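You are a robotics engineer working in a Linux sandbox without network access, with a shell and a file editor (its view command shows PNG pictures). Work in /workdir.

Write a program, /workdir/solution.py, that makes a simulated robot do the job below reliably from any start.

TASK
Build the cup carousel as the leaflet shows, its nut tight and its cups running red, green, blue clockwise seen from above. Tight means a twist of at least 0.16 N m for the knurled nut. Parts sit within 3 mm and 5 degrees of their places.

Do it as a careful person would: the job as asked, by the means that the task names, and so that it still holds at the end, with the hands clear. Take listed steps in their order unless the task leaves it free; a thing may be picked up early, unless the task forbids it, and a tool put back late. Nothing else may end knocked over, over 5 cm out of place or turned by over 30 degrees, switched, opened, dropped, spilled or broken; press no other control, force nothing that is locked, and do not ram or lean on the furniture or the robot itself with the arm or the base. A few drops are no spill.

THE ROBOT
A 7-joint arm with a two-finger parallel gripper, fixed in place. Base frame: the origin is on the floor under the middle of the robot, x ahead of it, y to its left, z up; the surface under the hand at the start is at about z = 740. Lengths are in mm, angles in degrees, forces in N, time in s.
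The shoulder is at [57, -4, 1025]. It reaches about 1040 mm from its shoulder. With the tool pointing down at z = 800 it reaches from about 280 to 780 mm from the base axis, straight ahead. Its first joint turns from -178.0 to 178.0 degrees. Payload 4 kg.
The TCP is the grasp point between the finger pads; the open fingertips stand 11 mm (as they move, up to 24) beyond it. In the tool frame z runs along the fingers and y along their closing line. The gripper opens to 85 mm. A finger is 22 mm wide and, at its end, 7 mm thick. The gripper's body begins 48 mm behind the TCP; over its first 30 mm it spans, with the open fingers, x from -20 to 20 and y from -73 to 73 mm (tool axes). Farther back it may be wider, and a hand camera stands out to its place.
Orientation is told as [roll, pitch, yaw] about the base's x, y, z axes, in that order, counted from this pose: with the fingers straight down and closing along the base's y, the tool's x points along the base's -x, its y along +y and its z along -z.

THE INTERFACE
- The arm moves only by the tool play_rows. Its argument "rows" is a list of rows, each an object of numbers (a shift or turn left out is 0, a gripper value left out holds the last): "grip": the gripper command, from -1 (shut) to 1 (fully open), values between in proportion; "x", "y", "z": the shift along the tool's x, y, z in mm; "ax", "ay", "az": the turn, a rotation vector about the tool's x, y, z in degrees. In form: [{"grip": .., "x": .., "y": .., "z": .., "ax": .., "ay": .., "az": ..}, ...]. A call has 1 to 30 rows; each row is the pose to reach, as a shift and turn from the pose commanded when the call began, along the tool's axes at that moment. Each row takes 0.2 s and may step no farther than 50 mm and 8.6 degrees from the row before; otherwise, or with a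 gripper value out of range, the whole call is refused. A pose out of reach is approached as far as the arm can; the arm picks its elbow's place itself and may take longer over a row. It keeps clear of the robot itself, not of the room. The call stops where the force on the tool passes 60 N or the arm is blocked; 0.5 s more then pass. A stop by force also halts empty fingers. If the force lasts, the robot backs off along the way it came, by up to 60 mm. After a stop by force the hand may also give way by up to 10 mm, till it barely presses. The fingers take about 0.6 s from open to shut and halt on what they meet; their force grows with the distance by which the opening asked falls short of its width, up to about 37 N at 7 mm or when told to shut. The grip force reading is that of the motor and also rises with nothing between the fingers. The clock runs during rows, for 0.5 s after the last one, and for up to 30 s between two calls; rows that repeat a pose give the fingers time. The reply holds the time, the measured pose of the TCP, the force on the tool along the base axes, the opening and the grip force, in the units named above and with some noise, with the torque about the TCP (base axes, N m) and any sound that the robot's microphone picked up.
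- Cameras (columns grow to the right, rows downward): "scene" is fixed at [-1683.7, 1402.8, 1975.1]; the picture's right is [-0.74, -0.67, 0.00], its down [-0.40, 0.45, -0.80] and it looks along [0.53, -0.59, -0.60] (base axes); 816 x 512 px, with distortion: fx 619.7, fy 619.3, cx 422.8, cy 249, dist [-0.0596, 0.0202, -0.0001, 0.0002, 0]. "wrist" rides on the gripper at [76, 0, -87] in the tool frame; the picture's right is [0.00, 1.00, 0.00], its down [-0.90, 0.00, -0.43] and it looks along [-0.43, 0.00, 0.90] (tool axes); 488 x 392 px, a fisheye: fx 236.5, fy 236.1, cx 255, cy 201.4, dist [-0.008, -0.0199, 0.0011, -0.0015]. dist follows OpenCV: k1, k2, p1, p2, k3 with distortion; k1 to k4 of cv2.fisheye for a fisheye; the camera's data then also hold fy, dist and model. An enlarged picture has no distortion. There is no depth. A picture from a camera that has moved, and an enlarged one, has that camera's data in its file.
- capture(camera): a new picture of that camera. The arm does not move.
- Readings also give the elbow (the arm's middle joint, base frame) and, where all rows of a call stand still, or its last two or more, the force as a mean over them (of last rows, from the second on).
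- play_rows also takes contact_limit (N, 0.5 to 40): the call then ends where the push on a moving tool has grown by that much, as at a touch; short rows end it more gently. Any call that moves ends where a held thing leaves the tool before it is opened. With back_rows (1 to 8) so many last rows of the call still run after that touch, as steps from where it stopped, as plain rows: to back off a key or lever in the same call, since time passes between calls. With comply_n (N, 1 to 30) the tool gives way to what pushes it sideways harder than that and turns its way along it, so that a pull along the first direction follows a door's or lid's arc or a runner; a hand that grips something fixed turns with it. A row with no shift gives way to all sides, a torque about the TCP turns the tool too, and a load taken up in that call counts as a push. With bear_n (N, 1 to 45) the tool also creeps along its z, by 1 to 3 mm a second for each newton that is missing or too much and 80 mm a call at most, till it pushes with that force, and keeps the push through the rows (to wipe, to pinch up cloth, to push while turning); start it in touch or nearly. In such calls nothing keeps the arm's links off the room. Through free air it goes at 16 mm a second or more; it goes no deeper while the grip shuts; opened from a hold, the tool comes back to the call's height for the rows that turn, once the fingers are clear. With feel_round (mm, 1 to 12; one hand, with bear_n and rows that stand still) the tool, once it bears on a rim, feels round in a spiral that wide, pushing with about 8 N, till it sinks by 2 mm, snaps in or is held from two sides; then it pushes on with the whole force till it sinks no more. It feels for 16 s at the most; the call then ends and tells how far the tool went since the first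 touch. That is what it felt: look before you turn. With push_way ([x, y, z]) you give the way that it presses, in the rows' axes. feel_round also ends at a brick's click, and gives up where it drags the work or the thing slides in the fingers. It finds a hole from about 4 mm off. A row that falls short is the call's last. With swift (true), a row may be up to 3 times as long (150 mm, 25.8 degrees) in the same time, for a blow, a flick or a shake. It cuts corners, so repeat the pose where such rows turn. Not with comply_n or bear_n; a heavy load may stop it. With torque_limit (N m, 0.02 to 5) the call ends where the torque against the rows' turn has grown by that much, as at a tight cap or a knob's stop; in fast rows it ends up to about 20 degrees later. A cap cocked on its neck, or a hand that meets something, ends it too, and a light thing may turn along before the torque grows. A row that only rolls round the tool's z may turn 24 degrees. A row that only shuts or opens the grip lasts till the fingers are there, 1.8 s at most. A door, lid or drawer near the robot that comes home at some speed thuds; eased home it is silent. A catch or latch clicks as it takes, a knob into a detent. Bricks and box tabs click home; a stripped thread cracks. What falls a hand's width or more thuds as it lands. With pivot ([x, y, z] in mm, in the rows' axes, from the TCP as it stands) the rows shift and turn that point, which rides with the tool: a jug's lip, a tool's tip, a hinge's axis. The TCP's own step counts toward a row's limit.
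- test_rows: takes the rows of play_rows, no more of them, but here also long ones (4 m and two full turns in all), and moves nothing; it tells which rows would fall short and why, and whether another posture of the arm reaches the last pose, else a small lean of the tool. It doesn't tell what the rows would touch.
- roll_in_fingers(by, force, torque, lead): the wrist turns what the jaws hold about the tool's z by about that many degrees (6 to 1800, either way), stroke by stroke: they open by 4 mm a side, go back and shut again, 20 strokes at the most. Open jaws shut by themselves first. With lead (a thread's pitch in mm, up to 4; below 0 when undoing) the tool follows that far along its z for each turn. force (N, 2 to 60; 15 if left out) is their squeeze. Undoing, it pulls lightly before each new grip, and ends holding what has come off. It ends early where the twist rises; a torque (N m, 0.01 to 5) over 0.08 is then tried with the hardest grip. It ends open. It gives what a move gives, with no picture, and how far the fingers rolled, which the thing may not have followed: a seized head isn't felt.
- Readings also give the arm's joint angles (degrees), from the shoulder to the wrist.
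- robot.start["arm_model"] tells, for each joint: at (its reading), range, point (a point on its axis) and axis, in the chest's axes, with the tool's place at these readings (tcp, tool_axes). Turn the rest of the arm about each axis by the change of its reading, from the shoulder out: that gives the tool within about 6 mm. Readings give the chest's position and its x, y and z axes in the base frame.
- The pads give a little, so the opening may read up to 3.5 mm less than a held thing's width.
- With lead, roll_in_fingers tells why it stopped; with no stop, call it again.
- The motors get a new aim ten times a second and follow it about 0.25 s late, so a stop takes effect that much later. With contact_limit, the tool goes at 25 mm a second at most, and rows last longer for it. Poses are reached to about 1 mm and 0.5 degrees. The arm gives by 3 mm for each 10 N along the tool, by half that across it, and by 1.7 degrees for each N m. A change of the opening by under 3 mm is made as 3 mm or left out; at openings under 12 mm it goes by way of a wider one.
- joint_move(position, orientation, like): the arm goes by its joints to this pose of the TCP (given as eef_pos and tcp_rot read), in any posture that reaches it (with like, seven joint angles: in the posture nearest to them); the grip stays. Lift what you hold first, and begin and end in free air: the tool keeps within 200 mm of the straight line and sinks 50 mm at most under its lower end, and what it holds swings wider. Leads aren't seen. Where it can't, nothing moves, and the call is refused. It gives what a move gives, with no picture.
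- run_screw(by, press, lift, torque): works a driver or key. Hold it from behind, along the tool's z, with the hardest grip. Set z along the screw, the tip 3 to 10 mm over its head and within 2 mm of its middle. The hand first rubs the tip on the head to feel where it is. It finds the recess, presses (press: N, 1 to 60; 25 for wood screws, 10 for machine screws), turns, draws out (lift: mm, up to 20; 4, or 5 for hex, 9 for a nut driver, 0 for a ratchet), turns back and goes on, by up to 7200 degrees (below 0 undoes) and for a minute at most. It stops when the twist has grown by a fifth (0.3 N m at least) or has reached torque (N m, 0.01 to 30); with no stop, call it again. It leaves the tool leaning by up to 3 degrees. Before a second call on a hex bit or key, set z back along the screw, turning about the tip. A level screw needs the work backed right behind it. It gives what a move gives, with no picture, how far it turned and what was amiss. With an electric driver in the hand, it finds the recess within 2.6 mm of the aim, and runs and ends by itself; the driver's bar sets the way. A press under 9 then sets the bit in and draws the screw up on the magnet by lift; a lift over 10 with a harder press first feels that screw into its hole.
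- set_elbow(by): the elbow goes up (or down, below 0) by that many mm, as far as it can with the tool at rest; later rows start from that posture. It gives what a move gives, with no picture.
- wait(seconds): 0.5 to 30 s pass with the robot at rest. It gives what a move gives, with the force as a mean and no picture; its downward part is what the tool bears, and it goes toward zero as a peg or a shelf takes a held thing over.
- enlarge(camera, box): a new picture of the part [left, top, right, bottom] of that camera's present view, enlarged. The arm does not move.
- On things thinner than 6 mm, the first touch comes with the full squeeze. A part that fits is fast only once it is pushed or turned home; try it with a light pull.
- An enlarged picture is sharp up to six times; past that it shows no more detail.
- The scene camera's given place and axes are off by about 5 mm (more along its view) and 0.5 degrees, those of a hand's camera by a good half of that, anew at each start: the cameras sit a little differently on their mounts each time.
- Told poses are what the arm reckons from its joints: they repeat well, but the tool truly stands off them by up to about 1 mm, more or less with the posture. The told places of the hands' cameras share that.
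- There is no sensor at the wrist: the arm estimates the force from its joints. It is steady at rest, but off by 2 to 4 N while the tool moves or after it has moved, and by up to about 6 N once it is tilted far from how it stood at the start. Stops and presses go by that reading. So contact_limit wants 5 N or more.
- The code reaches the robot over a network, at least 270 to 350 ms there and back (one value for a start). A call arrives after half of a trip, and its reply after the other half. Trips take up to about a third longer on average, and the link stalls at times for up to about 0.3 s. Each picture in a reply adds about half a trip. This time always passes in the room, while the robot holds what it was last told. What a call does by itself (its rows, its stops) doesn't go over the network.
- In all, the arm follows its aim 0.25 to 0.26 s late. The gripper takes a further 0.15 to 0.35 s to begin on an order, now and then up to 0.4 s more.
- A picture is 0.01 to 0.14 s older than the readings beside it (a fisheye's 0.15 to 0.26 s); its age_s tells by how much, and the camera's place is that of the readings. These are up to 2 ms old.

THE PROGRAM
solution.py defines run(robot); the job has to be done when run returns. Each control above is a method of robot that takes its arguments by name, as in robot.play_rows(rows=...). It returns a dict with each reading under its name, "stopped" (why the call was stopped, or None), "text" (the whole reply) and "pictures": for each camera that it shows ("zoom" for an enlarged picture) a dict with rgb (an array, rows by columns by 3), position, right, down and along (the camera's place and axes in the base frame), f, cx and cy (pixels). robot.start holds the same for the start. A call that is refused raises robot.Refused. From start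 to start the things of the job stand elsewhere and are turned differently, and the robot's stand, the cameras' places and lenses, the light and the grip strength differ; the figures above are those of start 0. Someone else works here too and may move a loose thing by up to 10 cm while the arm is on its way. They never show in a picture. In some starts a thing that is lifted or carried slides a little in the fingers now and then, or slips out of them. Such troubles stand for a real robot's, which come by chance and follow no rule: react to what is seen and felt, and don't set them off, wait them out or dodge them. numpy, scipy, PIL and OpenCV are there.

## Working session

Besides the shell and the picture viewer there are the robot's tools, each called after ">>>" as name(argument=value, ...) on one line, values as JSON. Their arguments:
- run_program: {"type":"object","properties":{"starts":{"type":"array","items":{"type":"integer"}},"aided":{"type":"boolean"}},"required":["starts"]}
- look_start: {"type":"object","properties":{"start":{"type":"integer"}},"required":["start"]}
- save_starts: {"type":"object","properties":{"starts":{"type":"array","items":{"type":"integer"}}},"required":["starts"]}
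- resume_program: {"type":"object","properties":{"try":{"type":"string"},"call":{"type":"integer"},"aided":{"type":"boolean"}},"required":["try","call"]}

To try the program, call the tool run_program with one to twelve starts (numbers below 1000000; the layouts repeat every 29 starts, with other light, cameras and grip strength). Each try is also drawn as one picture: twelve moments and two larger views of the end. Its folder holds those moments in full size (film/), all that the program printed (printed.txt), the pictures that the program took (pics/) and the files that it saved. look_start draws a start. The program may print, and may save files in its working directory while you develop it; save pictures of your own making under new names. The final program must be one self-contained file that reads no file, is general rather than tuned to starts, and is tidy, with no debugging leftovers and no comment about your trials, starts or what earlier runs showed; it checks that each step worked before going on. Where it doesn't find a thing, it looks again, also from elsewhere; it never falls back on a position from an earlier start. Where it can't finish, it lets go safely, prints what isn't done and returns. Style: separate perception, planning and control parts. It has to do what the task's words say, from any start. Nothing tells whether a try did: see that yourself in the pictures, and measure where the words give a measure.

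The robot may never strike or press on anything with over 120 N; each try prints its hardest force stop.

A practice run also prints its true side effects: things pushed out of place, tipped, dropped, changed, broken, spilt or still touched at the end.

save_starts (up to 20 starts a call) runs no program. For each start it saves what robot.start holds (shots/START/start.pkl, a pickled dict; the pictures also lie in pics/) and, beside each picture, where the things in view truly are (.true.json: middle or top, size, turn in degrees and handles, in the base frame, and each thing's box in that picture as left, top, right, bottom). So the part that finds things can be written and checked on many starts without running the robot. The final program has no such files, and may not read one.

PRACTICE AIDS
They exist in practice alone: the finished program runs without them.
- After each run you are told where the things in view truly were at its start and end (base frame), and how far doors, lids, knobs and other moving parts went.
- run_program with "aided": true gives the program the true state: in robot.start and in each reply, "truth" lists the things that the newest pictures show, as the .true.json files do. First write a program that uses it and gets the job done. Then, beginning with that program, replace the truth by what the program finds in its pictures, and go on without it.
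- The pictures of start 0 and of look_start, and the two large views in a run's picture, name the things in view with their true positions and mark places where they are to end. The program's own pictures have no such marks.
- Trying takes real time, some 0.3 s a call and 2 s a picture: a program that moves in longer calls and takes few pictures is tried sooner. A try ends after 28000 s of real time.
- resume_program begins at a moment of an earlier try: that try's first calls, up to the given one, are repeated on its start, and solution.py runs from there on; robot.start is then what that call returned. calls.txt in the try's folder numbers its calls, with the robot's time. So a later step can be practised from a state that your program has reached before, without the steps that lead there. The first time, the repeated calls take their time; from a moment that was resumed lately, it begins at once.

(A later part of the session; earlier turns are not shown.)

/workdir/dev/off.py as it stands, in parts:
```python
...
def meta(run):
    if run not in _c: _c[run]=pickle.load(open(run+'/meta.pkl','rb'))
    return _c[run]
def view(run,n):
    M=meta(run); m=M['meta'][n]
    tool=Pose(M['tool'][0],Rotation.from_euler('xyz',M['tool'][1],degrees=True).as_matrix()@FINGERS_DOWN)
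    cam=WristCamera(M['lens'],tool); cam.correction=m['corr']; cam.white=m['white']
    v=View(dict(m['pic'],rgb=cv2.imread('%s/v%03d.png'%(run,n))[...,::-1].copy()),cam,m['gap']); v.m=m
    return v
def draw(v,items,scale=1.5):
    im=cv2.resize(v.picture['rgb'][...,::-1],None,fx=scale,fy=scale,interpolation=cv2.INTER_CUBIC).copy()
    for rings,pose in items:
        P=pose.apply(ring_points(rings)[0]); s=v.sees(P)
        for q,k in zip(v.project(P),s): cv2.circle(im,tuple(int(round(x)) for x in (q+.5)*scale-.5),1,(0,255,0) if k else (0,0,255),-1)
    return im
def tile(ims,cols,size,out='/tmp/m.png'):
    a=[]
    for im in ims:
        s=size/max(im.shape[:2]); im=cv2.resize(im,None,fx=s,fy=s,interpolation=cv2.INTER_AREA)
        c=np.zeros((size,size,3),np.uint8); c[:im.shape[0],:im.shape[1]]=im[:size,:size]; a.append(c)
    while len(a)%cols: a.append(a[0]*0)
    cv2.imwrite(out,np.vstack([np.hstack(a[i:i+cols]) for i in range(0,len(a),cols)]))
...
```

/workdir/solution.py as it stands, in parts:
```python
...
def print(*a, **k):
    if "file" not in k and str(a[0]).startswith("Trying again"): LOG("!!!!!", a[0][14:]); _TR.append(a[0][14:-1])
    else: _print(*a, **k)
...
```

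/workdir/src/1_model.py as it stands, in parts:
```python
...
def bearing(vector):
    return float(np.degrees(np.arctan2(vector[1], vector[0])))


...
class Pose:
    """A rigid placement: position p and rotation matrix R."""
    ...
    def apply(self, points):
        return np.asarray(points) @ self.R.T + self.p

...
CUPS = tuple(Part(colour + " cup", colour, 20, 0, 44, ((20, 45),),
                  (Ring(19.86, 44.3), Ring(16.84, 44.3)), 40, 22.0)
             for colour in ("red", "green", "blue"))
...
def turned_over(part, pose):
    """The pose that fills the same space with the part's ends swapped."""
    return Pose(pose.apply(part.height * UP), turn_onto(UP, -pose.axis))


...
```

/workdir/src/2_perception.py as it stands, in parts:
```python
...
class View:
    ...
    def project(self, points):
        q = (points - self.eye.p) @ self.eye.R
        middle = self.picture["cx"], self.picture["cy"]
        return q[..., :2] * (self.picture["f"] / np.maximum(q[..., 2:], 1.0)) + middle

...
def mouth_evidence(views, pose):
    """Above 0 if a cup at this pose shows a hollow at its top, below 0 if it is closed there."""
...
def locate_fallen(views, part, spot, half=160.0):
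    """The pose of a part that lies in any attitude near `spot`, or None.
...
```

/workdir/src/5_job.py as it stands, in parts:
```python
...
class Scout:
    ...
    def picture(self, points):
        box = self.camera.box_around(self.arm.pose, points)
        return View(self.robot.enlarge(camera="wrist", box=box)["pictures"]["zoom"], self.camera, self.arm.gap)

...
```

>>> run_program(starts=[1012,1013,1014,1015,1016,1017,1018,1019,1020,1021,1022,1023], aided=true)

```text
start 1012: the program ran to its end; ended at 738 s after 289 calls; force stops 0; side effects: none; picture: runs/020_start1012/film.png
truly, at the start (base frame, mm): carousel base middle [527.0, 382.0, 775.0], turned 50.0 degrees; ball cage middle [421.0, 614.0, 748.0], turned 67.0 degrees; bearing ball middle [294.0, 359.0, 761.0], turned -36.0 degrees; bearing ball middle [328.0, 335.0, 761.0], turned -36.0 degrees; bearing ball middle [362.0, 310.0, 761.0], turned -36.0 degrees; bearing ball middle [319.0, 393.0, 761.0], turned -36.0 degrees; bearing ball middle [353.0, 369.0, 761.0], turned -36.0 degrees; bearing ball middle [387.0, 344.0, 761.0], turned -36.0 degrees; turntable middle [744.0, 250.0, 752.0], turned -29.0 degrees; sorting cup middle [485.0, 230.0, 762.0], turned 148.0 degrees; sorting cup middle [556.0, 124.0, 762.0], turned 8.0 degrees; sorting cup middle [288.0, 696.0, 762.0], turned 41.0 degrees; knurled nut middle [538.0, 534.0, 748.0], turned 129.0 degrees; ball rest middle [341.0, 352.0, 747.0], turned -36.0 degrees
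truly, at the end (base frame, mm): carousel base middle [527.0, 382.0, 775.0], turned 50.0 degrees; ball cage middle [526.0, 382.0, 768.0], turned 46.0 degrees; turntable middle [526.0, 382.0, 789.0], turned -9.0 degrees; sorting cup middle [579.0, 401.0, 803.0], turned -157.0 degrees; sorting cup middle [517.0, 326.0, 803.0], turned 90.0 degrees; sorting cup middle [482.0, 418.0, 803.0], turned -46.0 degrees; knurled nut middle [527.0, 382.0, 810.0], turned -56.0 degrees; ball rest middle [341.0, 352.0, 747.0], turned -36.0 degrees; leaflet middle [736.0, 618.0, 873.0], turned -41.0 degrees
The carousel is built.
{} calls 289 pics 77 clock 737.8 cpu 29

start 1013: the program ran to its end; ended at 758 s after 306 calls; force stops 0; side effects: none; picture: runs/020_start1013/film.png
truly, at the start (base frame, mm): carousel base middle [551.0, 451.0, 775.0], turned -54.0 degrees; ball cage middle [421.0, 325.0, 748.0], turned 9.0 degrees; bearing ball middle [333.0, 625.0, 761.0], turned -68.0 degrees; bearing ball middle [349.0, 586.0, 761.0], turned -68.0 degrees; bearing ball middle [365.0, 547.0, 761.0], turned -68.0 degrees; bearing ball middle [372.0, 641.0, 761.0], turned -68.0 degrees; bearing ball middle [388.0, 602.0, 761.0], turned -68.0 degrees; bearing ball middle [403.0, 563.0, 761.0], turned -68.0 degrees; turntable middle [688.0, 292.0, 752.0], turned -48.0 degrees; sorting cup middle [592.0, 155.0, 762.0], turned 168.0 degrees; sorting cup middle [547.0, 232.0, 762.0], turned 66.0 degrees; sorting cup middle [252.0, 497.0, 762.0], turned 68.0 degrees; knurled nut middle [543.0, 613.0, 748.0], turned -7.0 degrees; white plug middle [193.0, 674.0, 747.0], turned -45.0 degrees; blue plug middle [159.0, 711.0, 747.0], turned -45.0 degrees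; ball rest middle [368.0, 594.0, 747.0], turned -68.0 degrees
truly, at the end (base frame, mm): carousel base middle [551.0, 451.0, 775.0], turned -54.0 degrees; ball cage middle [551.0, 451.0, 768.0], turned 54.0 degrees; turntable middle [551.0, 451.0, 789.0], turned -31.0 degrees; sorting cup middle [607.0, 449.0, 803.0], turned -124.0 degrees; sorting cup middle [523.0, 402.0, 803.0], turned 126.0 degrees; sorting cup middle [524.0, 499.0, 803.0], turned 125.0 degrees; knurled nut middle [551.0, 451.0, 810.0], turned 131.0 degrees; ball rest middle [369.0, 595.0, 747.0], turned -68.0 degrees; leaflet middle [810.0, 646.0, 873.0], turned -52.0 degrees
The carousel is built.
{} calls 306 pics 80 clock 757.9 cpu 29

start 1014: the program ran to its end; ended at 1290 s after 355 calls; force stops 0; side effects: none; picture: runs/020_start1014/film.png
truly, at the start (base frame, mm): carousel base middle [533.0, 445.0, 775.0], turned -41.0 degrees; ball cage middle [423.0, 606.0, 748.0], turned -33.0 degrees; bearing ball middle [208.0, 509.0, 761.0], turned -35.0 degrees; bearing ball middle [243.0, 485.0, 761.0], turned -35.0 degrees; bearing ball middle [277.0, 461.0, 761.0], turned -35.0 degrees; bearing ball middle [233.0, 544.0, 761.0], turned -35.0 degrees; bearing ball middle [267.0, 519.0, 761.0], turned -35.0 degrees; bearing ball middle [301.0, 495.0, 761.0], turned -35.0 degrees; turntable middle [716.0, 264.0, 752.0], turned -146.0 degrees; sorting cup middle [520.0, 285.0, 762.0], turned 15.0 degrees; sorting cup middle [417.0, 299.0, 762.0], turned 73.0 degrees; sorting cup middle [386.0, 385.0, 762.0], turned -132.0 degrees; knurled nut middle [304.0, 344.0, 748.0], turned -3.0 degrees
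truly, at the end (base frame, mm): carousel base middle [533.0, 445.0, 775.0], turned -41.0 degrees; ball cage middle [533.0, 446.0, 768.0], turned -49.0 degrees; turntable middle [533.0, 446.0, 789.0], turned -126.0 degrees; sorting cup middle [584.0, 468.0, 803.0], turned 69.0 degrees; sorting cup middle [526.0, 391.0, 803.0], turned 131.0 degrees; sorting cup middle [488.0, 479.0, 803.0], turned -148.0 degrees; knurled nut middle [533.0, 445.0, 810.0], turned -72.0 degrees; leaflet middle [678.0, 644.0, 873.0], turned -40.0 degrees; ball rest middle [256.0, 503.0, 747.0], turned -36.0 degrees
The carousel is built.
{'the turntable stuck above its seat': 1, 'the nut jammed on its thread': 1} calls 355 pics 88 clock 1289.3 cpu 31

start 1015: the program ran to its end; ended at 771 s after 301 calls; force stops 0; side effects: none; picture: runs/020_start1015/film.png
truly, at the start (base frame, mm): carousel base middle [577.0, 319.0, 775.0], turned -132.0 degrees; ball cage middle [453.0, 550.0, 748.0], turned -44.0 degrees; bearing ball middle [301.0, 420.0, 761.0], turned -49.0 degrees; bearing ball middle [328.0, 388.0, 761.0], turned -49.0 degrees; bearing ball middle [356.0, 357.0, 761.0], turned -49.0 degrees; bearing ball middle [332.0, 447.0, 761.0], turned -49.0 degrees; bearing ball middle [360.0, 416.0, 761.0], turned -49.0 degrees; bearing ball middle [388.0, 384.0, 761.0], turned -49.0 degrees; turntable middle [729.0, 197.0, 752.0], turned -48.0 degrees; sorting cup middle [477.0, 140.0, 762.0], turned 80.0 degrees; sorting cup middle [566.0, 88.0, 762.0], turned 165.0 degrees; sorting cup middle [430.0, 258.0, 762.0], turned -156.0 degrees; knurled nut middle [298.0, 316.0, 748.0], turned 38.0 degrees; ball rest middle [344.0, 402.0, 747.0], turned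 -49.0 degrees
truly, at the end (base frame, mm): carousel base middle [577.0, 319.0, 775.0], turned -132.0 degrees; ball cage middle [577.0, 318.0, 768.0], turned -67.0 degrees; turntable middle [578.0, 319.0, 789.0], turned -30.0 degrees; sorting cup middle [633.0, 319.0, 803.0], turned 137.0 degrees; sorting cup middle [550.0, 270.0, 803.0], turned -130.0 degrees; sorting cup middle [550.0, 367.0, 803.0], turned -65.0 degrees; knurled nut middle [577.0, 319.0, 810.0], turned 136.0 degrees; leaflet middle [687.0, 586.0, 873.0], turned -47.0 degrees; ball rest middle [344.0, 402.0, 747.0], turned -48.0 degrees
The carousel is built.
{} calls 301 pics 81 clock 771.1 cpu 29

start 1016: the program ran to its end; ended at 754 s after 296 calls; force stops 0; side effects: none; picture: runs/020_start1016/film.png
truly, at the start (base frame, mm): carousel base middle [558.0, 304.0, 775.0], turned -133.0 degrees; ball cage middle [444.0, 508.0, 748.0], turned 29.0 degrees; bearing ball middle [283.0, 296.0, 761.0], turned -46.0 degrees; bearing ball middle [312.0, 265.0, 761.0], turned -46.0 degrees; bearing ball middle [342.0, 235.0, 761.0], turned -46.0 degrees; bearing ball middle [313.0, 325.0, 761.0], turned -46.0 degrees; bearing ball middle [343.0, 295.0, 761.0], turned -46.0 degrees; bearing ball middle [372.0, 265.0, 761.0], turned -46.0 degrees; turntable middle [745.0, 174.0, 752.0], turned -46.0 degrees; sorting cup middle [621.0, 13.0, 762.0], turned 175.0 degrees; sorting cup middle [433.0, 227.0, 762.0], turned 50.0 degrees; sorting cup middle [229.0, 425.0, 762.0], turned 83.0 degrees; knurled nut middle [487.0, 146.0, 748.0], turned -25.0 degrees; ball rest middle [327.0, 280.0, 747.0], turned -46.0 degrees
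truly, at the end (base frame, mm): carousel base middle [558.0, 304.0, 775.0], turned -133.0 degrees; ball cage middle [558.0, 305.0, 768.0], turned 7.0 degrees; turntable middle [558.0, 304.0, 789.0], turned -30.0 degrees; sorting cup middle [614.0, 304.0, 803.0], turned -114.0 degrees; sorting cup middle [530.0, 256.0, 803.0], turned 92.0 degrees; sorting cup middle [530.0, 352.0, 803.0], turned 142.0 degrees; knurled nut middle [558.0, 304.0, 810.0], turned 168.0 degrees; ball rest middle [328.0, 280.0, 747.0], turned -45.0 degrees; leaflet middle [694.0, 597.0, 873.0], turned -43.0 degrees
The carousel is built.
{} calls 296 pics 77 clock 754.2 cpu 29

start 1017: the program ran to its end; ended at 754 s after 291 calls; force stops 0; side effects: none; picture: runs/020_start1017/film.png
truly, at the start (base frame, mm): carousel base middle [646.0, -123.0, 775.0], turned -137.0 degrees; ball cage middle [854.0, -32.0, 748.0], turned -121.0 degrees; bearing ball middle [738.0, 99.0, 761.0], turned -121.0 degrees; bearing ball middle [717.0, 63.0, 761.0], turned -121.0 degrees; bearing ball middle [695.0, 27.0, 761.0], turned -121.0 degrees; bearing ball middle [774.0, 77.0, 761.0], turned -121.0 degrees; bearing ball middle [753.0, 41.0, 761.0], turned -121.0 degrees; bearing ball middle [731.0, 5.0, 761.0], turned -121.0 degrees; turntable middle [391.0, -337.0, 752.0], turned -28.0 degrees; sorting cup middle [471.0, -119.0, 762.0], turned -139.0 degrees; sorting cup middle [559.0, -25.0, 762.0], turned -12.0 degrees; sorting cup middle [754.0, 205.0, 762.0], turned 117.0 degrees; knurled nut middle [678.0, -289.0, 748.0], turned 36.0 degrees
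truly, at the end (base frame, mm): carousel base middle [646.0, -123.0, 775.0], turned -137.0 degrees; turntable middle [646.0, -123.0, 789.0], turned 51.0 degrees; sorting cup middle [689.0, -158.0, 803.0], turned 178.0 degrees; sorting cup middle [594.0, -143.0, 803.0], turned 21.0 degrees; sorting cup middle [655.0, -68.0, 803.0], turned 139.0 degrees; knurled nut middle [646.0, -123.0, 810.0], turned -131.0 degrees; ball rest middle [734.0, 53.0, 747.0], turned -121.0 degrees; leaflet middle [809.0, -414.0, 873.0], turned -144.0 degrees
The carousel is built.
{} calls 291 pics 77 clock 753.9 cpu 29

start 1018: the program ran to its end; ended at 731 s after 286 calls; force stops 0; side effects: none; picture: runs/020_start1018/film.png
truly, at the start (base frame, mm): carousel base middle [591.0, 356.0, 775.0], turned -140.0 degrees; ball cage middle [442.0, 624.0, 748.0], turned -36.0 degrees; bearing ball middle [304.0, 488.0, 761.0], turned -36.0 degrees; bearing ball middle [338.0, 463.0, 761.0], turned -36.0 degrees; bearing ball middle [372.0, 438.0, 761.0], turned -36.0 degrees; bearing ball middle [329.0, 522.0, 761.0], turned -36.0 degrees; bearing ball middle [363.0, 497.0, 761.0], turned -36.0 degrees; bearing ball middle [397.0, 472.0, 761.0], turned -36.0 degrees; turntable middle [885.0, 286.0, 752.0], turned 119.0 degrees; sorting cup middle [602.0, 140.0, 762.0], turned 138.0 degrees; sorting cup middle [434.0, 284.0, 762.0], turned 70.0 degrees; sorting cup middle [527.0, 480.0, 762.0], turned -107.0 degrees; knurled nut middle [573.0, 213.0, 748.0], turned 10.0 degrees; ball rest middle [350.0, 480.0, 747.0], turned -36.0 degrees; white plug middle [158.0, 639.0, 747.0], turned -45.0 degrees
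truly, at the end (base frame, mm): carousel base middle [591.0, 356.0, 775.0], turned -140.0 degrees; ball cage middle [591.0, 357.0, 768.0], turned -60.0 degrees; turntable middle [591.0, 357.0, 789.0], turned 179.0 degrees; sorting cup middle [591.0, 413.0, 803.0], turned -138.0 degrees; sorting cup middle [639.0, 328.0, 803.0], turned 92.0 degrees; sorting cup middle [542.0, 330.0, 803.0], turned -73.0 degrees; knurled nut middle [591.0, 357.0, 810.0], turned 82.0 degrees; leaflet middle [686.0, 659.0, 873.0], turned -41.0 degrees; ball rest middle [351.0, 480.0, 747.0], turned -36.0 degrees
The carousel is built.
{} calls 286 pics 77 clock 731.0 cpu 29

start 1019: the program ran to its end; ended at 930 s after 379 calls; force stops 0; side effects: none; picture: runs/020_start1019/film.png
truly, at the start (base frame, mm): carousel base middle [488.0, 556.0, 775.0], turned 133.0 degrees; ball cage middle [363.0, 665.0, 748.0], turned 41.0 degrees; bearing ball middle [186.0, 595.0, 761.0], turned -45.0 degrees; bearing ball middle [216.0, 565.0, 761.0], turned -45.0 degrees; bearing ball middle [245.0, 535.0, 761.0], turned -45.0 degrees; bearing ball middle [216.0, 624.0, 761.0], turned -45.0 degrees; bearing ball middle [245.0, 594.0, 761.0], turned -45.0 degrees; bearing ball middle [275.0, 565.0, 761.0], turned -45.0 degrees; turntable middle [603.0, 317.0, 752.0], turned -146.0 degrees; sorting cup middle [330.0, 441.0, 762.0], turned 121.0 degrees; sorting cup middle [466.0, 236.0, 762.0], turned -125.0 degrees; sorting cup middle [294.0, 361.0, 762.0], turned 178.0 degrees; knurled nut middle [570.0, 470.0, 748.0], turned -138.0 degrees; ball rest middle [231.0, 580.0, 747.0], turned -45.0 degrees; white plug middle [87.0, 710.0, 747.0], turned -45.0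 degrees; blue plug middle [53.0, 746.0, 747.0], turned -45.0 degrees
truly, at the end (base frame, mm): carousel base middle [488.0, 556.0, 775.0], turned 133.0 degrees; turntable middle [488.0, 556.0, 789.0], turned -71.0 degrees; sorting cup middle [499.0, 611.0, 803.0], turned 162.0 degrees; sorting cup middle [531.0, 519.0, 803.0], turned -109.0 degrees; sorting cup middle [435.0, 538.0, 803.0], turned -144.0 degrees; knurled nut middle [488.0, 556.0, 810.0], turned 71.0 degrees; leaflet middle [717.0, 649.0, 873.0], turned -55.0 degrees; ball rest middle [232.0, 581.0, 747.0], turned -45.0 degrees
The carousel is built.
{'the turntable stuck above its seat': 2, 'a part slipped out of the fingers': 1} calls 379 pics 98 clock 930.0 cpu 33

start 1020: the program ran to its end; ended at 754 s after 294 calls; force stops 0; side effects: none; picture: runs/020_start1020/film.png
truly, at the start (base frame, mm): carousel base middle [598.0, 437.0, 775.0], turned -45.0 degrees; ball cage middle [530.0, 612.0, 748.0], turned 133.0 degrees; bearing ball middle [327.0, 520.0, 761.0], turned -33.0 degrees; bearing ball middle [362.0, 497.0, 761.0], turned -33.0 degrees; bearing ball middle [397.0, 474.0, 761.0], turned -33.0 degrees; bearing ball middle [350.0, 555.0, 761.0], turned -33.0 degrees; bearing ball middle [385.0, 532.0, 761.0], turned -33.0 degrees; bearing ball middle [420.0, 509.0, 761.0], turned -33.0 degrees; turntable middle [795.0, 282.0, 752.0], turned -24.0 degrees; sorting cup middle [641.0, 109.0, 762.0], turned -40.0 degrees; sorting cup middle [536.0, 255.0, 762.0], turned -44.0 degrees; sorting cup middle [347.0, 668.0, 762.0], turned 108.0 degrees; knurled nut middle [494.0, 303.0, 748.0], turned -43.0 degrees; white plug middle [229.0, 639.0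, 747.0], turned -45.0 degrees; blue plug middle [195.0, 676.0, 747.0], turned -45.0 degrees; ball rest middle [373.0, 514.0, 747.0], turned -33.0 degrees
truly, at the end (base frame, mm): carousel base middle [598.0, 437.0, 775.0], turned -45.0 degrees; turntable middle [597.0, 437.0, 789.0], turned -6.0 degrees; sorting cup middle [649.0, 460.0, 803.0], turned -13.0 degrees; sorting cup middle [591.0, 382.0, 803.0], turned 23.0 degrees; sorting cup middle [552.0, 471.0, 803.0], turned 25.0 degrees; knurled nut middle [597.0, 437.0, 810.0], turned 142.0 degrees; ball rest middle [373.0, 514.0, 747.0], turned -33.0 degrees; leaflet middle [846.0, 601.0, 873.0], turned -50.0 degrees
The carousel is built.
{} calls 294 pics 77 clock 754.3 cpu 29

start 1021: the program ran to its end; ended at 1316 s after 527 calls; force stops 0; side effects: none; picture: runs/020_start1021/film.png
truly, at the start (base frame, mm): carousel base middle [559.0, 401.0, 775.0], turned 140.0 degrees; ball cage middle [417.0, 549.0, 748.0], turned 133.0 degrees; bearing ball middle [252.0, 342.0, 761.0], turned -35.0 degrees; bearing ball middle [286.0, 317.0, 761.0], turned -35.0 degrees; bearing ball middle [320.0, 293.0, 761.0], turned -35.0 degrees; bearing ball middle [276.0, 376.0, 761.0], turned -35.0 degrees; bearing ball middle [310.0, 352.0, 761.0], turned -35.0 degrees; bearing ball middle [344.0, 327.0, 761.0], turned -35.0 degrees; turntable middle [652.0, 208.0, 752.0], turned -56.0 degrees; sorting cup middle [486.0, 138.0, 762.0], turned 4.0 degrees; sorting cup middle [845.0, 91.0, 762.0], turned -125.0 degrees; sorting cup middle [310.0, 511.0, 762.0], turned -115.0 degrees; knurled nut middle [574.0, 61.0, 748.0], turned 51.0 degrees; ball rest middle [298.0, 335.0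, 747.0], turned -35.0 degrees
truly, at the end (base frame, mm): carousel base middle [559.0, 401.0, 775.0], turned 140.0 degrees; ball cage middle [559.0, 401.0, 768.0], turned 96.0 degrees; turntable middle [560.0, 400.0, 789.0], turned -69.0 degrees; sorting cup middle [604.0, 365.0, 803.0], turned 31.0 degrees; sorting cup middle [508.0, 380.0, 803.0], turned -122.0 degrees; sorting cup middle [568.0, 456.0, 803.0], turned -92.0 degrees; knurled nut middle [560.0, 400.0, 810.0], turned -91.0 degrees; leaflet middle [726.0, 564.0, 873.0], turned -36.0 degrees; ball rest middle [299.0, 335.0, 747.0], turned -35.0 degrees
The carousel is built.
{'a part slipped out of the fingers': 2, 'the arm did not get to its place': 2, 'the green cup is not where it was': 2} calls 527 pics 128 clock 1315.5 cpu 49

start 1022: the program ran to its end; ended at 731 s after 286 calls; force stops 0; side effects: none; picture: runs/020_start1022/film.png
truly, at the start (base frame, mm): carousel base middle [529.0, 318.0, 775.0], turned -43.0 degrees; ball cage middle [553.0, 608.0, 748.0], turned -156.0 degrees; bearing ball middle [381.0, 549.0, 761.0], turned -50.0 degrees; bearing ball middle [408.0, 517.0, 761.0], turned -50.0 degrees; bearing ball middle [436.0, 485.0, 761.0], turned -50.0 degrees; bearing ball middle [413.0, 577.0, 761.0], turned -50.0 degrees; bearing ball middle [440.0, 545.0, 761.0], turned -50.0 degrees; bearing ball middle [468.0, 513.0, 761.0], turned -50.0 degrees; turntable middle [796.0, 339.0, 752.0], turned -25.0 degrees; sorting cup middle [636.0, 426.0, 762.0], turned 49.0 degrees; sorting cup middle [758.0, 155.0, 762.0], turned -34.0 degrees; sorting cup middle [328.0, 488.0, 762.0], turned -166.0 degrees; knurled nut middle [661.0, 151.0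, 748.0], turned 132.0 degrees; ball rest middle [424.0, 531.0, 747.0], turned -50.0 degrees
truly, at the end (base frame, mm): carousel base middle [529.0, 318.0, 775.0], turned -43.0 degrees; ball cage middle [529.0, 318.0, 768.0], turned -173.0 degrees; turntable middle [529.0, 318.0, 789.0], turned 13.0 degrees; sorting cup middle [570.0, 356.0, 803.0], turned 48.0 degrees; sorting cup middle [541.0, 263.0, 803.0], turned 26.0 degrees; sorting cup middle [475.0, 335.0, 803.0], turned -173.0 degrees; knurled nut middle [529.0, 318.0, 810.0], turned -24.0 degrees; ball rest middle [425.0, 531.0, 747.0], turned -49.0 degrees
The carousel is built.
{} calls 286 pics 77 clock 731.3 cpu 29

start 1023: the program ran to its end; ended at 794 s after 305 calls; force stops 0; side effects: none; picture: runs/020_start1023/film.png
truly, at the start (base frame, mm): carousel base middle [526.0, 254.0, 775.0], turned -92.0 degrees; ball cage middle [725.0, 451.0, 748.0], turned -144.0 degrees; bearing ball middle [534.0, 498.0, 761.0], turned -111.0 degrees; bearing ball middle [518.0, 459.0, 761.0], turned -111.0 degrees; bearing ball middle [503.0, 420.0, 761.0], turned -111.0 degrees; bearing ball middle [573.0, 483.0, 761.0], turned -111.0 degrees; bearing ball middle [557.0, 444.0, 761.0], turned -111.0 degrees; bearing ball middle [542.0, 405.0, 761.0], turned -111.0 degrees; turntable middle [640.0, 36.0, 752.0], turned -89.0 degrees; sorting cup middle [709.0, -135.0, 762.0], turned 95.0 degrees; sorting cup middle [562.0, -96.0, 762.0], turned 154.0 degrees; sorting cup middle [774.0, 637.0, 762.0], turned -152.0 degrees; knurled nut middle [510.0, 87.0, 748.0], turned -167.0 degrees
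truly, at the end (base frame, mm): carousel base middle [526.0, 254.0, 775.0], turned -92.0 degrees; ball cage middle [526.0, 254.0, 768.0], turned 164.0 degrees; turntable middle [526.0, 254.0, 789.0], turned -49.0 degrees; sorting cup middle [579.0, 236.0, 803.0], turned 131.0 degrees; sorting cup middle [484.0, 217.0, 803.0], turned -127.0 degrees; sorting cup middle [515.0, 309.0, 803.0], turned 140.0 degrees; knurled nut middle [526.0, 254.0, 810.0], turned 31.0 degrees; ball rest middle [539.0, 452.0, 747.0], turned -112.0 degrees; leaflet middle [935.0, 376.0, 873.0], turned -87.0 degrees
The carousel is built.
{} calls 305 pics 81 clock 793.8 cpu 29
```

```bash
cd /workdir && for s in 1014 1019; do echo "--- $s"; grep -v '^    fit' runs/020_start$s/log.txt | grep -B4 '!!!!! the turntable' | sed 's/j \[.*\] *\(stopped in row [0-9]*\)\?/\1/' | cut -c1-130; done; echo; grep -A26 "locate_held ('nut'" runs/020_start1014/log.txt | head -24 | sed 's/ j \[[^]]*\]//' | cut -c1-200
```

```text
--- 1014
#190 418.6 play {'rows': 3} [533.1, 446.0, 848.7] F [-0.8, 0.4, -4.4] g 33.7 45.0 move<settle<set_onto<mount_disc
#191 420.1 play {'rows': 3} [533.1, 446.2, 849.2] F [-0.9, 1.8, -4.7] g 33.7 44.6 move<settle<set_onto<mount_disc
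#192 422.6 play {'rows': 14, 'contact_limit': 9} [532.8, 446.0, 834.9] F [-2.1, -1.1, -4.0] g 33.7 44.9 stopped in row 8: the forc
#193 424.2 play {'rows': 10, 'contact_limit': 9} [532.6, 446.4, 833.9] F [-0.9, 0.8, -6.3] g 33.7 45.4 stopped in row 4: the force
!!!!! the turntable stuck above its seat.
--- 1019
    locate_held ('turntable', 'SLID [-0.3, 0.2, -0.1] turn [0.2, -0.6, 0.1]')
#195 410.0 play {'rows': 3} [488.2, 555.9, 849.3] F [2.2, -0.2, -2.3] g 32.7 27.6 move<settle<set_onto<mount_disc
#196 413.5 play {'rows': 14, 'contact_limit': 9} [488.2, 555.7, 820.8] F [1.2, -1.7, -4.2] g 32.4 27.8 stopped in row 13: the forc
#197 415.1 play {'rows': 5, 'contact_limit': 9} [488.3, 555.8, 820.8] F [0.2, -2.6, -4.1] g 32.4 27.8 stopped in row 4: the force 
!!!!! the turntable stuck above its seat.
--
#222 463.3 play {'rows': 3} [489.0, 556.0, 848.9] F [0.9, -1.2, -3.3] g 32.4 27.8 move<settle<set_onto<mount_disc
#223 464.8 play {'rows': 3} [488.2, 555.9, 849.0] F [0.9, -1.1, -3.8] g 32.4 27.7 move<settle<set_onto<mount_disc
#224 467.3 play {'rows': 15, 'contact_limit': 9} [488.3, 555.8, 834.2] F [1.3, -2.0, -3.9] g 32.4 28.1 stopped in row 8: the force
#225 469.0 play {'rows': 10, 'contact_limit': 9} [488.8, 556.5, 835.1] F [2.1, -1.4, -4.9] g 32.4 27.4 stopped in row 4: the force
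!!!!! the turntable stuck above its seat.

    locate_held ('nut', 'SLID [-0.4, 0.6, 1.0] turn [0.2, 0.2, -0.0]')
#238 PIC [127, 67, 381, 301] look<check_target<put_nut_on_stud<mount_nut
    fit r84 n4 [532.27, 446.2, 777.0] lean 0.0 d=[0.12, 0.53, 0.0] q=0.82
#239 511.3 play {'rows': 3} [531.1, 446.8, 842.0] F [-0.6, 1.8, -1.2] g 28.8 45.2  move<settle<set_onto<put_nut_on_stud<mount_nut
#240 512.8 play {'rows': 3} [531.0, 446.8, 842.0] F [-0.6, 1.8, -1.2] g 28.8 44.9  move<settle<set_onto<put_nut_on_stud<mount_nut
#241 514.3 play {'rows': 3} [530.6, 445.7, 842.1] F [-1.8, 1.0, -1.6] g 28.8 45.3  move<settle<set_onto<put_nut_on_stud<mount_nut
#242 515.9 play {'rows': 3} [530.6, 445.6, 841.7] F [-1.2, 1.5, -1.3] g 28.8 45.0  move<settle<set_onto<put_nut_on_stud<mount_nut
#243 517.9 play {'rows': 8, 'contact_limit': 6} [531.3, 446.4, 836.7] F [0.4, 0.1, -0.6] g 28.8 45.0 stopped in row 6: the force on the tool changed by as much as was aske lower<set_onto<put_nut_on_st
#244 525.1 play {'rows': 12, 'bear_n': 5} [532.4, 445.3, 836.1] F [0.1, -0.1, 2.4] g 28.8 44.9  turn_pressing<mount_nut
#245 584.9 roll {'by': 1800, 'force': 15, 'torque': 0.3, 'lead': 1.25} [532.3, 446.0, 835.7] F [-0.5, 0.2, -2.0] g 43.6 0.1  screw<mount_nut
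    TEXT ['fingers rolled: 770.0', 'strokes: 5'] [-0.04, -0.23, 0.05]
#246 658.6 roll {'by': 1800, 'force': 15, 'torque': 0.3, 'lead': 1.25} [531.6, 445.3, 834.9] F [0.0, 1.0, -1.9] g 42.5 0.0  screw<mount_nut
    TEXT ['fingers rolled: 900.0', 'strokes: 6'] [-0.17, -0.21, -0.01]
#247 697.2 roll {'by': 1800, 'force': 15, 'torque': 0.3, 'lead': 1.25} [531.7, 445.5, 834.9] F [-0.5, 1.0, -1.3] g 42.8 0.0 the twist at the wrist rose to the torque asked for screw<mount_nut
    TEXT ['fingers rolled: 244.0', 'strokes: 4', 'stopped: the twist at the wrist rose to the torque asked for'] [0.0, -0.21, -0.19]
#248 766.5 roll {'by': -1800, 'force': 30, 'lead': -1.25} [532.7, 446.7, 838.0] F [-1.8, 0.8, -1.3] g 44.5 0.0  unscrew<<genexpr><mount_nut
    TEXT ['fingers rolled: -721.0', 'strokes: 6'] [-0.04, -0.5, 0.0]
#249 837.5 roll {'by': -1800, 'force': 30, 'lead': -1.25} [532.1, 446.3, 839.8] F [-1.4, 0.7, -1.1] g 44.8 0.0  unscrew<<genexpr><mount_nut
    TEXT ['fingers rolled: -710.0', 'strokes: 5'] [-0.14, -0.32, -0.12]
#250 909.3 roll {'by': -1800, 'force': 30, 'lead': -1.25} [532.3, 446.2, 842.2] F [-0.8, 0.5, -1.8] g 44.8 0.0  unscrew<<genexpr><mount_nut
    TEXT ['fingers rolled: -720.0', 'strokes: 5'] [-0.02, -0.2, -0.09]
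#251 928.9 roll {'by': -1800, 'force': 30, 'lead': -1.25} [532.7, 445.7, 847.8] F [-2.1, 0.2, -3.7] g 30.1 45.3 it has come off its thread and is still held unscrew<<genexpr><mount_nut
    TEXT ['fingers rolled: -180.0', 'strokes: 2', 'stopped: it has come off its thread and is still held'] [0.01, -0.5, -0.11]
!!!!! the nut jammed on its thread.
```

```bash
cd /workdir && grep '!!!!!\|locate_fallen\|plan_parking\|left the tool\|out of reach' runs/020_start1021/log.txt | cut -c1-170; grep -h 'left the tool' runs/0[12]*_start10*/log.txt | sed 's/ j \[[^]]*\]//; s/; the comm.* move/ /' | cut -c1-190
```

```text
#37 75.2 play {'rows': 23} [432.4, 488.8, 783.9] F [-2.5, 2.5, 0.1] g 0.0 28.9 j [36, 52, -30, 87, 43, 36, -33] stopped in row 7: the held thing left the tool; the comman
!!!!! a part slipped out of the fingers.
    locate_fallen ('ball cage', [433.0, 488.0, 740.0], '[421.46, 530.43, 740.18] lean 0.4')
!!!!! the arm did not get to its place.
    plan_parking [491.76, 284.96, 740.0]
!!!!! the arm did not get to its place.
    plan_parking [489.92, 284.08, 740.0]
!!!!! the green cup is not where it was.
    locate_fallen ('green cup', [490.0, 284.0, 740.0], '[497.91, 296.66, 757.34] lean 89.0')
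    plan_parking [488.05, 287.27, 740.0]
    locate_fallen ('green cup', [480.0, 309.0, 740.0], 'None')
!!!!! the green cup is not where it was.
    locate_fallen ('green cup', [493.0, 292.0, 740.0], '[483.46, 313.99, 760.23] lean 90.7')
    plan_parking [473.77, 294.08, 740.0]
    locate_fallen ('green cup', [509.0, 376.0, 740.0], '[521.7, 390.34, 798.82] lean 80.3')
    plan_parking [431.75, 360.27, 740.0]
    locate_fallen ('green cup', [454.0, 354.0, 740.0], '[412.1, 365.98, 760.58] lean 90.7')
    plan_parking [422.07, 375.87, 740.0]
    locate_fallen ('green cup', [416.0, 398.0, 740.0], '[429.9, 356.67, 760.19] lean 98.1')
    plan_parking [429.9, 356.67, 740.0]
#431 1098.3 play {'rows': 23} [416.7, 399.4, 811.6] F [-0.3, 0.3, 1.7] g 35.1 0.1 j [64, 63, 2, 57, 26, 88, 36] stopped in row 9: the held thing left the tool; the comman
!!!!! a part slipped out of the fingers.
    locate_fallen ('green cup', [430.0, 357.0, 740.0], '[442.59, 346.34, 761.02] lean 94.8')
    plan_parking [433.14, 346.29, 740.0]
    locate_fallen ('green cup', [423.0, 367.0, 740.0], '[446.73, 327.61, 756.69] lean 85.2')
    plan_parking [446.43, 327.46, 740.0]
#40 78.5 play {'rows': 20} [490.9, 395.0, 798.7] F [0.6, 1.5, -3.0] g 0.0 24.7 stopped in row 9: the held thing left the tool <carry<carry<mount_disc
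#306 760.1 play {'rows': 17} [370.0, 528.5, 825.5] F [0.3, -0.3, -2.0] g 34.1 0.1 stopped in row 15: the held thing left the tool <carry<carry<mount_cup
#246 507.6 play {'rows': 17} [462.9, 434.9, 827.1] F [0.2, 0.7, -1.2] g 17.1 2.6 stopped in row 7: the held thing left the tool <carry<carry<mount_disc
#37 75.2 play {'rows': 23} [432.4, 488.8, 783.9] F [-2.5, 2.5, 0.1] g 0.0 28.9 stopped in row 7: the held thing left the tool <carry<carry<mount_disc
#431 1098.3 play {'rows': 23} [416.7, 399.4, 811.6] F [-0.3, 0.3, 1.7] g 35.1 0.1 stopped in row 9: the held thing left the tool <park<retrieve
```

```bash
cd /workdir && grep -v '^    fit' runs/020_start1021/log.txt | grep -B9 -A7 -m1 '!!!!! the arm' | sed 's/ j \[[^]]*\]//' | cut -c1-190; grep -v '^    fit' runs/020_start1021/log.txt | awk '/green cup is not/{f=1} f' | grep 'plan_grip\|locate_f\|lower<park\|grasp' | sed 's/ j \[[^]]*\]//' | cut -c1-135 | grep -v 'plan_grip.*XX' | awk '/plan_grip/{if(!g)print; g=1; next} /locate_f/{g=0} {print}' | head -36
```

```text
#279 733.2 play {'rows': {'grip': -0.17647058823529416}} [843.6, 91.1, 787.7] F [-2.2, 1.5, -0.2] g 39.2 17.6  set_gap<grasp<take<pick<mount_cup
    plan_carry [[846, 91, 20], [751, 84, 8], [668, 91, 8], [633, 157, 8], [599, 222, 8], [564, 288, 53], [529, 354, 57]]
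#280 734.9 play {'rows': 4} [844.2, 90.8, 807.9] F [-0.4, 2.8, -0.8] g 39.2 17.2  move<carry<carry<mount_cup
#281 739.7 play {'rows': 20} [636.6, 146.5, 797.1] F [0.4, 2.7, 3.0] g 38.9 17.3  move<carry<carry<mount_cup
#282 744.6 play {'rows': 20} [529.8, 352.0, 845.8] F [1.1, 1.7, -0.2] g 38.9 17.1  move<carry<carry<mount_cup
#283 PIC [186, 190, 322, 320] look<check_grip<mount_cup
    locate_held ('green cup', 'SLID [-10.3, 7.5, -9.2] turn [-9.9, -18.5, -3.9]')
#284 PIC [142, 48, 386, 289] look<check_target<mount_cup
#285 747.7 play {'rows': 6} [531.3, 351.3, 840.5] F [-2.3, 3.1, 7.7] g 38.9 17.3  move<settle<set_onto<mount_cup
!!!!! the arm did not get to its place.
    plan_parking [491.76, 284.96, 740.0]
    plan_carry [[532, 355, 62], [525, 343, 53], [518, 332, 53], [512, 320, 53], [505, 308, 53], [498, 297, 41], [492, 285, 22]]
#286 749.2 play {'rows': 3} [529.8, 350.5, 840.7] F [-1.5, 3.7, -0.1] g 38.9 16.8  move<carry<carry<park<recover
!!!!! the arm did not get to its place.
    plan_parking [489.92, 284.08, 740.0]
    plan_carry [[530, 354, 62], [524, 343, 53], [517, 331, 53], [511, 320, 53], [504, 308, 53], [497, 296, 41], [490, 284, 22]]
#287 750.8 play {'rows': 3} [529.6, 350.1, 846.3] F [-2.4, 2.9, -1.7] g 38.9 17.2  move<carry<carry<park<recover
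    locate_fallen ('green cup', [490.0, 284.0, 740.0], '[497.91, 296.66, 757.34] lean 89.0')
    plan_grip ('green cup', [77.4, 4.1, 90.0])
#315 823.8 play {'rows': {'grip': -0.17647058823529416}} [528.5, 284.1, 776.2] F [0.0, 2.6, -0.4] g 39.2 14.3  set_gap<grasp<take<retri
#318 836.5 play {'rows': 8, 'contact_limit': 6} [490.9, 277.6, 777.1] F [-0.2, 2.8, 1.0] g 39.2 13.7  lower<park<retrieve
    locate_fallen ('green cup', [480.0, 309.0, 740.0], 'None')
    plan_grip ('green cup', [1.7, 79.1, 8.0])
    locate_fallen ('green cup', [493.0, 292.0, 740.0], '[483.46, 313.99, 760.23] lean 90.7')
    plan_grip ('green cup', [6.6, -68.4, 45.0])
#348 906.6 play {'rows': {'grip': -0.17647058823529416}} [496.9, 270.5, 768.9] F [0.0, -1.3, -0.9] g 40.0 17.9  set_gap<grasp<take<retr
#352 926.2 play {'rows': 8, 'contact_limit': 6} [477.0, 286.4, 784.6] F [-1.1, 1.1, 2.5] g 39.6 16.5  lower<park<retrieve
#367 951.7 play {'rows': {'grip': -0.17647058823529416}} [473.8, 295.1, 786.0] F [-1.3, 3.1, 1.5] g 39.2 13.7  set_gap<grasp<take<pick<
    locate_fallen ('green cup', [509.0, 376.0, 740.0], '[521.7, 390.34, 798.82] lean 80.3')
    plan_grip ('green cup', [39.5, 40.2, -90.0])
#393 1003.2 play {'rows': {'grip': -0.17647058823529416}} [515.6, 384.5, 818.9] F [-1.1, 1.7, 0.6] g 40.0 17.2  set_gap<grasp<take<retr
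#396 1014.2 play {'rows': 8, 'contact_limit': 6} [442.4, 356.8, 776.7] F [-1.5, 1.1, 0.7] g 40.0 17.2  lower<park<retrieve
    locate_fallen ('green cup', [454.0, 354.0, 740.0], '[412.1, 365.98, 760.58] lean 90.7')
    plan_grip ('green cup', [36.0, 166.1, -60.0])
#411 1045.9 play {'rows': {'grip': -0.17647058823529416}} [414.0, 365.8, 773.2] F [-2.3, 2.5, 4.5] g 39.6 17.4  set_gap<grasp<take<retr
#414 1059.0 play {'rows': 8, 'contact_limit': 6} [416.1, 396.4, 774.1] F [-1.5, 2.5, 1.6] g 39.2 16.5 stopped in row 8: the force on th
    locate_fallen ('green cup', [416.0, 398.0, 740.0], '[429.9, 356.67, 760.19] lean 98.1')
    plan_grip ('green cup', [21.2, 104.0, 60.0])
#430 1095.8 play {'rows': {'grip': -0.17647058823529416}} [416.6, 399.5, 766.9] F [-1.1, 1.8, 0.1] g 40.0 17.3  set_gap<grasp<take<retr
    locate_fallen ('green cup', [430.0, 357.0, 740.0], '[442.59, 346.34, 761.02] lean 94.8')
    plan_grip ('green cup', [47.4, -92.8, -60.0])
#451 1148.0 play {'rows': {'grip': -0.17647058823529416}} [442.8, 349.7, 774.2] F [-0.4, 3.6, 0.8] g 39.6 17.3  set_gap<grasp<take<retr
#455 1167.9 play {'rows': 8, 'contact_limit': 6} [424.1, 364.6, 773.7] F [-2.4, 1.4, 6.7] g 39.2 15.2  lower<park<retrieve
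    locate_fallen ('green cup', [423.0, 367.0, 740.0], '[446.73, 327.61, 756.69] lean 85.2')
    plan_grip ('green cup', [16.2, 115.3, 60.0])
#471 1205.4 play {'rows': {'grip': -0.17647058823529416}} [426.7, 364.1, 773.9] F [-1.7, 2.0, 0.6] g 40.0 17.5  set_gap<grasp<take<retr
#475 1224.0 play {'rows': 8, 'contact_limit': 6} [437.6, 338.4, 784.2] F [-2.9, 0.7, 5.6] g 40.0 17.8 stopped in row 8: the force on th
#493 1259.0 play {'rows': {'grip': -0.17647058823529416}} [445.4, 329.0, 785.8] F [-1.1, 2.7, 0.0] g 39.6 17.6  set_gap<grasp<take<pick
#514 1292.1 play {'rows': {'grip': -0.17647058823529416}} [310.8, 511.6, 785.9] F [-2.0, 2.7, -0.4] g 39.6 17.4  set_gap<grasp<take<pic
```

```bash
cd /workdir && cat > /tmp/a.py <<'E'
import sys; sys.path.insert(0,'dev')
from off import *
run='runs/020_start1021'; M=meta(run)['meta']
v=view(run,283); held=Pose(*v.m['load'][1:]); print([t for t in v.m['truth'] if 'cup' in t['name']], (v.tool@held).p)
ims=[draw(v,[(CUPS[1].rings,v.tool@held)],1), view(run,284).picture['rgb'][...,::-1]]
ns=[n for n,m in M.items() if 'circle' in m['who'] and n>283]
for i in range(0,len(ns),3):
    vs=[view(run,n) for n in ns[i:i+3]]
    t=[t for t in vs[1].m['truth'] if 'cup' in t['name'] and t['tilt']>5]
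    if not t: continue
    c=np.array(t[0]['centre']); p=locate_fallen(vs,CUPS[1],np.r_[c[:2],740])
    print(ns[i],t[0]['centre'],t[0]['tilt'],t[0]['yaw'],None if p is None else (p.apply([0,0,22.5]),round(p.lean),round(bearing(p.axis)),round(mouth_evidence(vs,p),2),round(mouth_evidence(vs,turned_over(CUPS[1],p)),2)))
    im=draw(vs[1],[] if p is None else [(CUPS[1].rings,p)],2); q=(vs[1].project(c)*2).astype(int); ims.append(im[max(0,q[1]-130):q[1]+130,max(0,q[0]-130):q[0]+130])
tile(ims,5,260)
E
python3 /tmp/a.py
```

```text
[{'name': 'sorting cup', 'centre': [609.0, 372.0, 803.0], 'size': [40.0, 40.0, 45.0], 'yaw': 40.0, 'tilt': 0, 'foot_top_z': [781.0, 826.0]}, {'name': 'sorting cup', 'centre': [528.0, 349.0, 817.0], 'size': [40.0, 40.0, 45.0], 'yaw': -49.0, 'tilt': 52, 'foot_top_z': [781.0, 853.0]}, {'name': 'sorting cup', 'centre': [310.0, 511.0, 762.0], 'size': [40.0, 40.0, 45.0], 'yaw': -115.0, 'tilt': 0, 'foot_top_z': [740.0, 785.0]}] [530.15 353.45 798.1 ]
305 [518.0, 292.0, 760.0] 90 -104.0 (array([519.76, 291.51, 757.41]), 89, -13, 0.0, 0.0)
323 [490.0, 291.0, 760.0] 90 -162.0 (array([490.12, 291.71, 760.24]), 94, 108, 0.0, 0.0)
337 [490.0, 291.0, 760.0] 90 -162.0 (array([490.27, 292.46, 759.78]), 91, -71, 0.0, np.float32(-0.2))
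383 [505.0, 377.0, 804.0] 99 -59.0 (array([503.86, 377.16, 802.67]), 80, -142, 0.0, 0.0)
401 [432.0, 360.0, 760.0] 90 -106.0 (array([433.7 , 359.8 , 760.19]), 91, -16, np.float32(0.5), 0.0)
420 [424.0, 378.0, 760.0] 90 -164.0 (array([423.78, 378.14, 757.46]), 98, 106, 0.0, 0.0)
440 [445.0, 369.0, 760.0] 90 176.0 (array([444.93, 368.9 , 762.  ]), 95, 84, 0.0, 0.0)
461 [436.0, 347.0, 760.0] 90 28.0 (array([436.39, 347.49, 758.73]), 85, 118, np.float32(0.35), 0.0)
```

View /tmp/m.png

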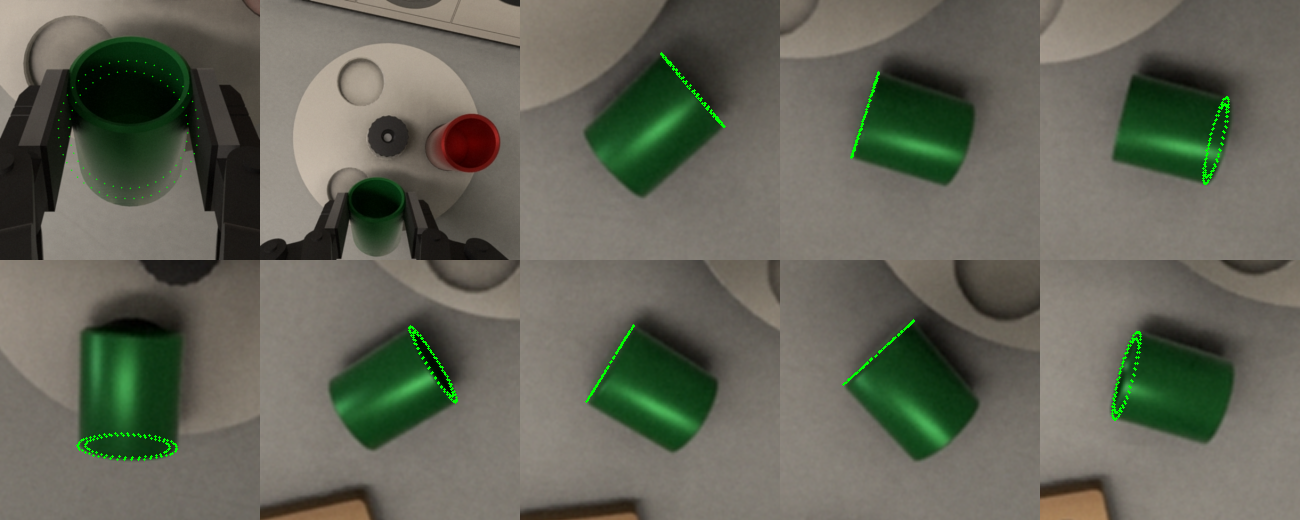

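```bash
cd /workdir && cat > dev/exp_jam.py <<'E'
import numpy as np
from scipy.spatial.transform import Rotation
MODE="comply"
def run(robot):
    o=robot.start
    R=Rotation.from_euler("xyz",o["tcp_rot"],degrees=True).as_matrix()@np.diag([-1.,1,-1])
    down=R.T@np.array([0,0,-1.])
    def show(t,o): print(t,o["eef_pos"],o["tcp_rot"],o["contact_force"],o["ft_torque"],o["finger_gap"],(o["stopped"] or "")[:110])
    show("start",o)
    d=o["eef_pos"][2]-810.5
    rows=[dict(zip("xyz",(down*d*k/14).tolist())) for k in range(1,15)]
    if MODE=="comply":
        o=robot.play_rows(rows=rows+rows[-1:],comply_n=2,contact_limit=14); show("comply",o)
    if MODE=="plain":
        o=robot.play_rows(rows=rows+rows[-1:],contact_limit=20); show("plain",o)
    if MODE=="feel":
        o=robot.play_rows(rows=[{"x":0}]*10,bear_n=12,push_way=down.tolist(),feel_round=2); show("feel",o); print(o["text"][-300:])
    show("wait",robot.wait(seconds=0.5))
E
cp dev/exp_jam.py solution.py
```

```text
(no output)
```

>>> resume_program(try="020_start1019", call=223)

```text
start 1019: the program ran to its end; ended at 470 s after 2 calls; force stops 0; side effects: carousel table is still touched; picture: runs/021_start1019/film.png
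truly, at the start (base frame, mm): carousel base middle [488.0, 556.0, 775.0], turned 133.0 degrees; ball cage middle [363.0, 665.0, 748.0], turned 41.0 degrees; bearing ball middle [186.0, 595.0, 761.0], turned -45.0 degrees; bearing ball middle [216.0, 565.0, 761.0], turned -45.0 degrees; bearing ball middle [245.0, 535.0, 761.0], turned -45.0 degrees; bearing ball middle [216.0, 624.0, 761.0], turned -45.0 degrees; bearing ball middle [245.0, 594.0, 761.0], turned -45.0 degrees; bearing ball middle [275.0, 565.0, 761.0], turned -45.0 degrees; turntable middle [603.0, 317.0, 752.0], turned -146.0 degrees; sorting cup middle [330.0, 441.0, 762.0], turned 121.0 degrees; sorting cup middle [466.0, 236.0, 762.0], turned -125.0 degrees; sorting cup middle [294.0, 361.0, 762.0], turned 178.0 degrees; knurled nut middle [570.0, 470.0, 748.0], turned -138.0 degrees; ball rest middle [231.0, 580.0, 747.0], turned -45.0 degrees; white plug middle [87.0, 710.0, 747.0], turned -45.0 degrees; blue plug middle [53.0, 746.0, 747.0], turned -45.0 degrees
truly, at the end (base frame, mm): carousel base middle [488.0, 556.0, 775.0], turned 133.0 degrees; turntable middle [489.0, 556.0, 789.0], turned -127.0 degrees; sorting cup middle [330.0, 441.0, 762.0], turned 121.0 degrees; sorting cup middle [466.0, 236.0, 762.0], turned -125.0 degrees; sorting cup middle [294.0, 361.0, 762.0], turned 178.0 degrees; knurled nut middle [570.0, 470.0, 748.0], turned -138.0 degrees; leaflet middle [717.0, 649.0, 873.0], turned -55.0 degrees; ball rest middle [232.0, 581.0, 747.0], turned -45.0 degrees; white plug middle [87.0, 710.0, 747.0], turned -45.0 degrees
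start [488.2, 555.9, 849.1] [0.1, 15.6, -127.6] [0.9, -1.1, -3.8] [0.18, 0.29, -0.01] 32.4 
comply [488.5, 555.7, 813.0] [-0.7, 15.1, -126.9] [2.3, -1.4, 1.6] [-0.04, 0.38, 0.14] 32.4 
wait [488.5, 555.7, 812.9] [-0.6, 15.0, -126.9] [2.6, -0.6, 2.4] [-0.05, 0.36, 0.13] 32.4
```

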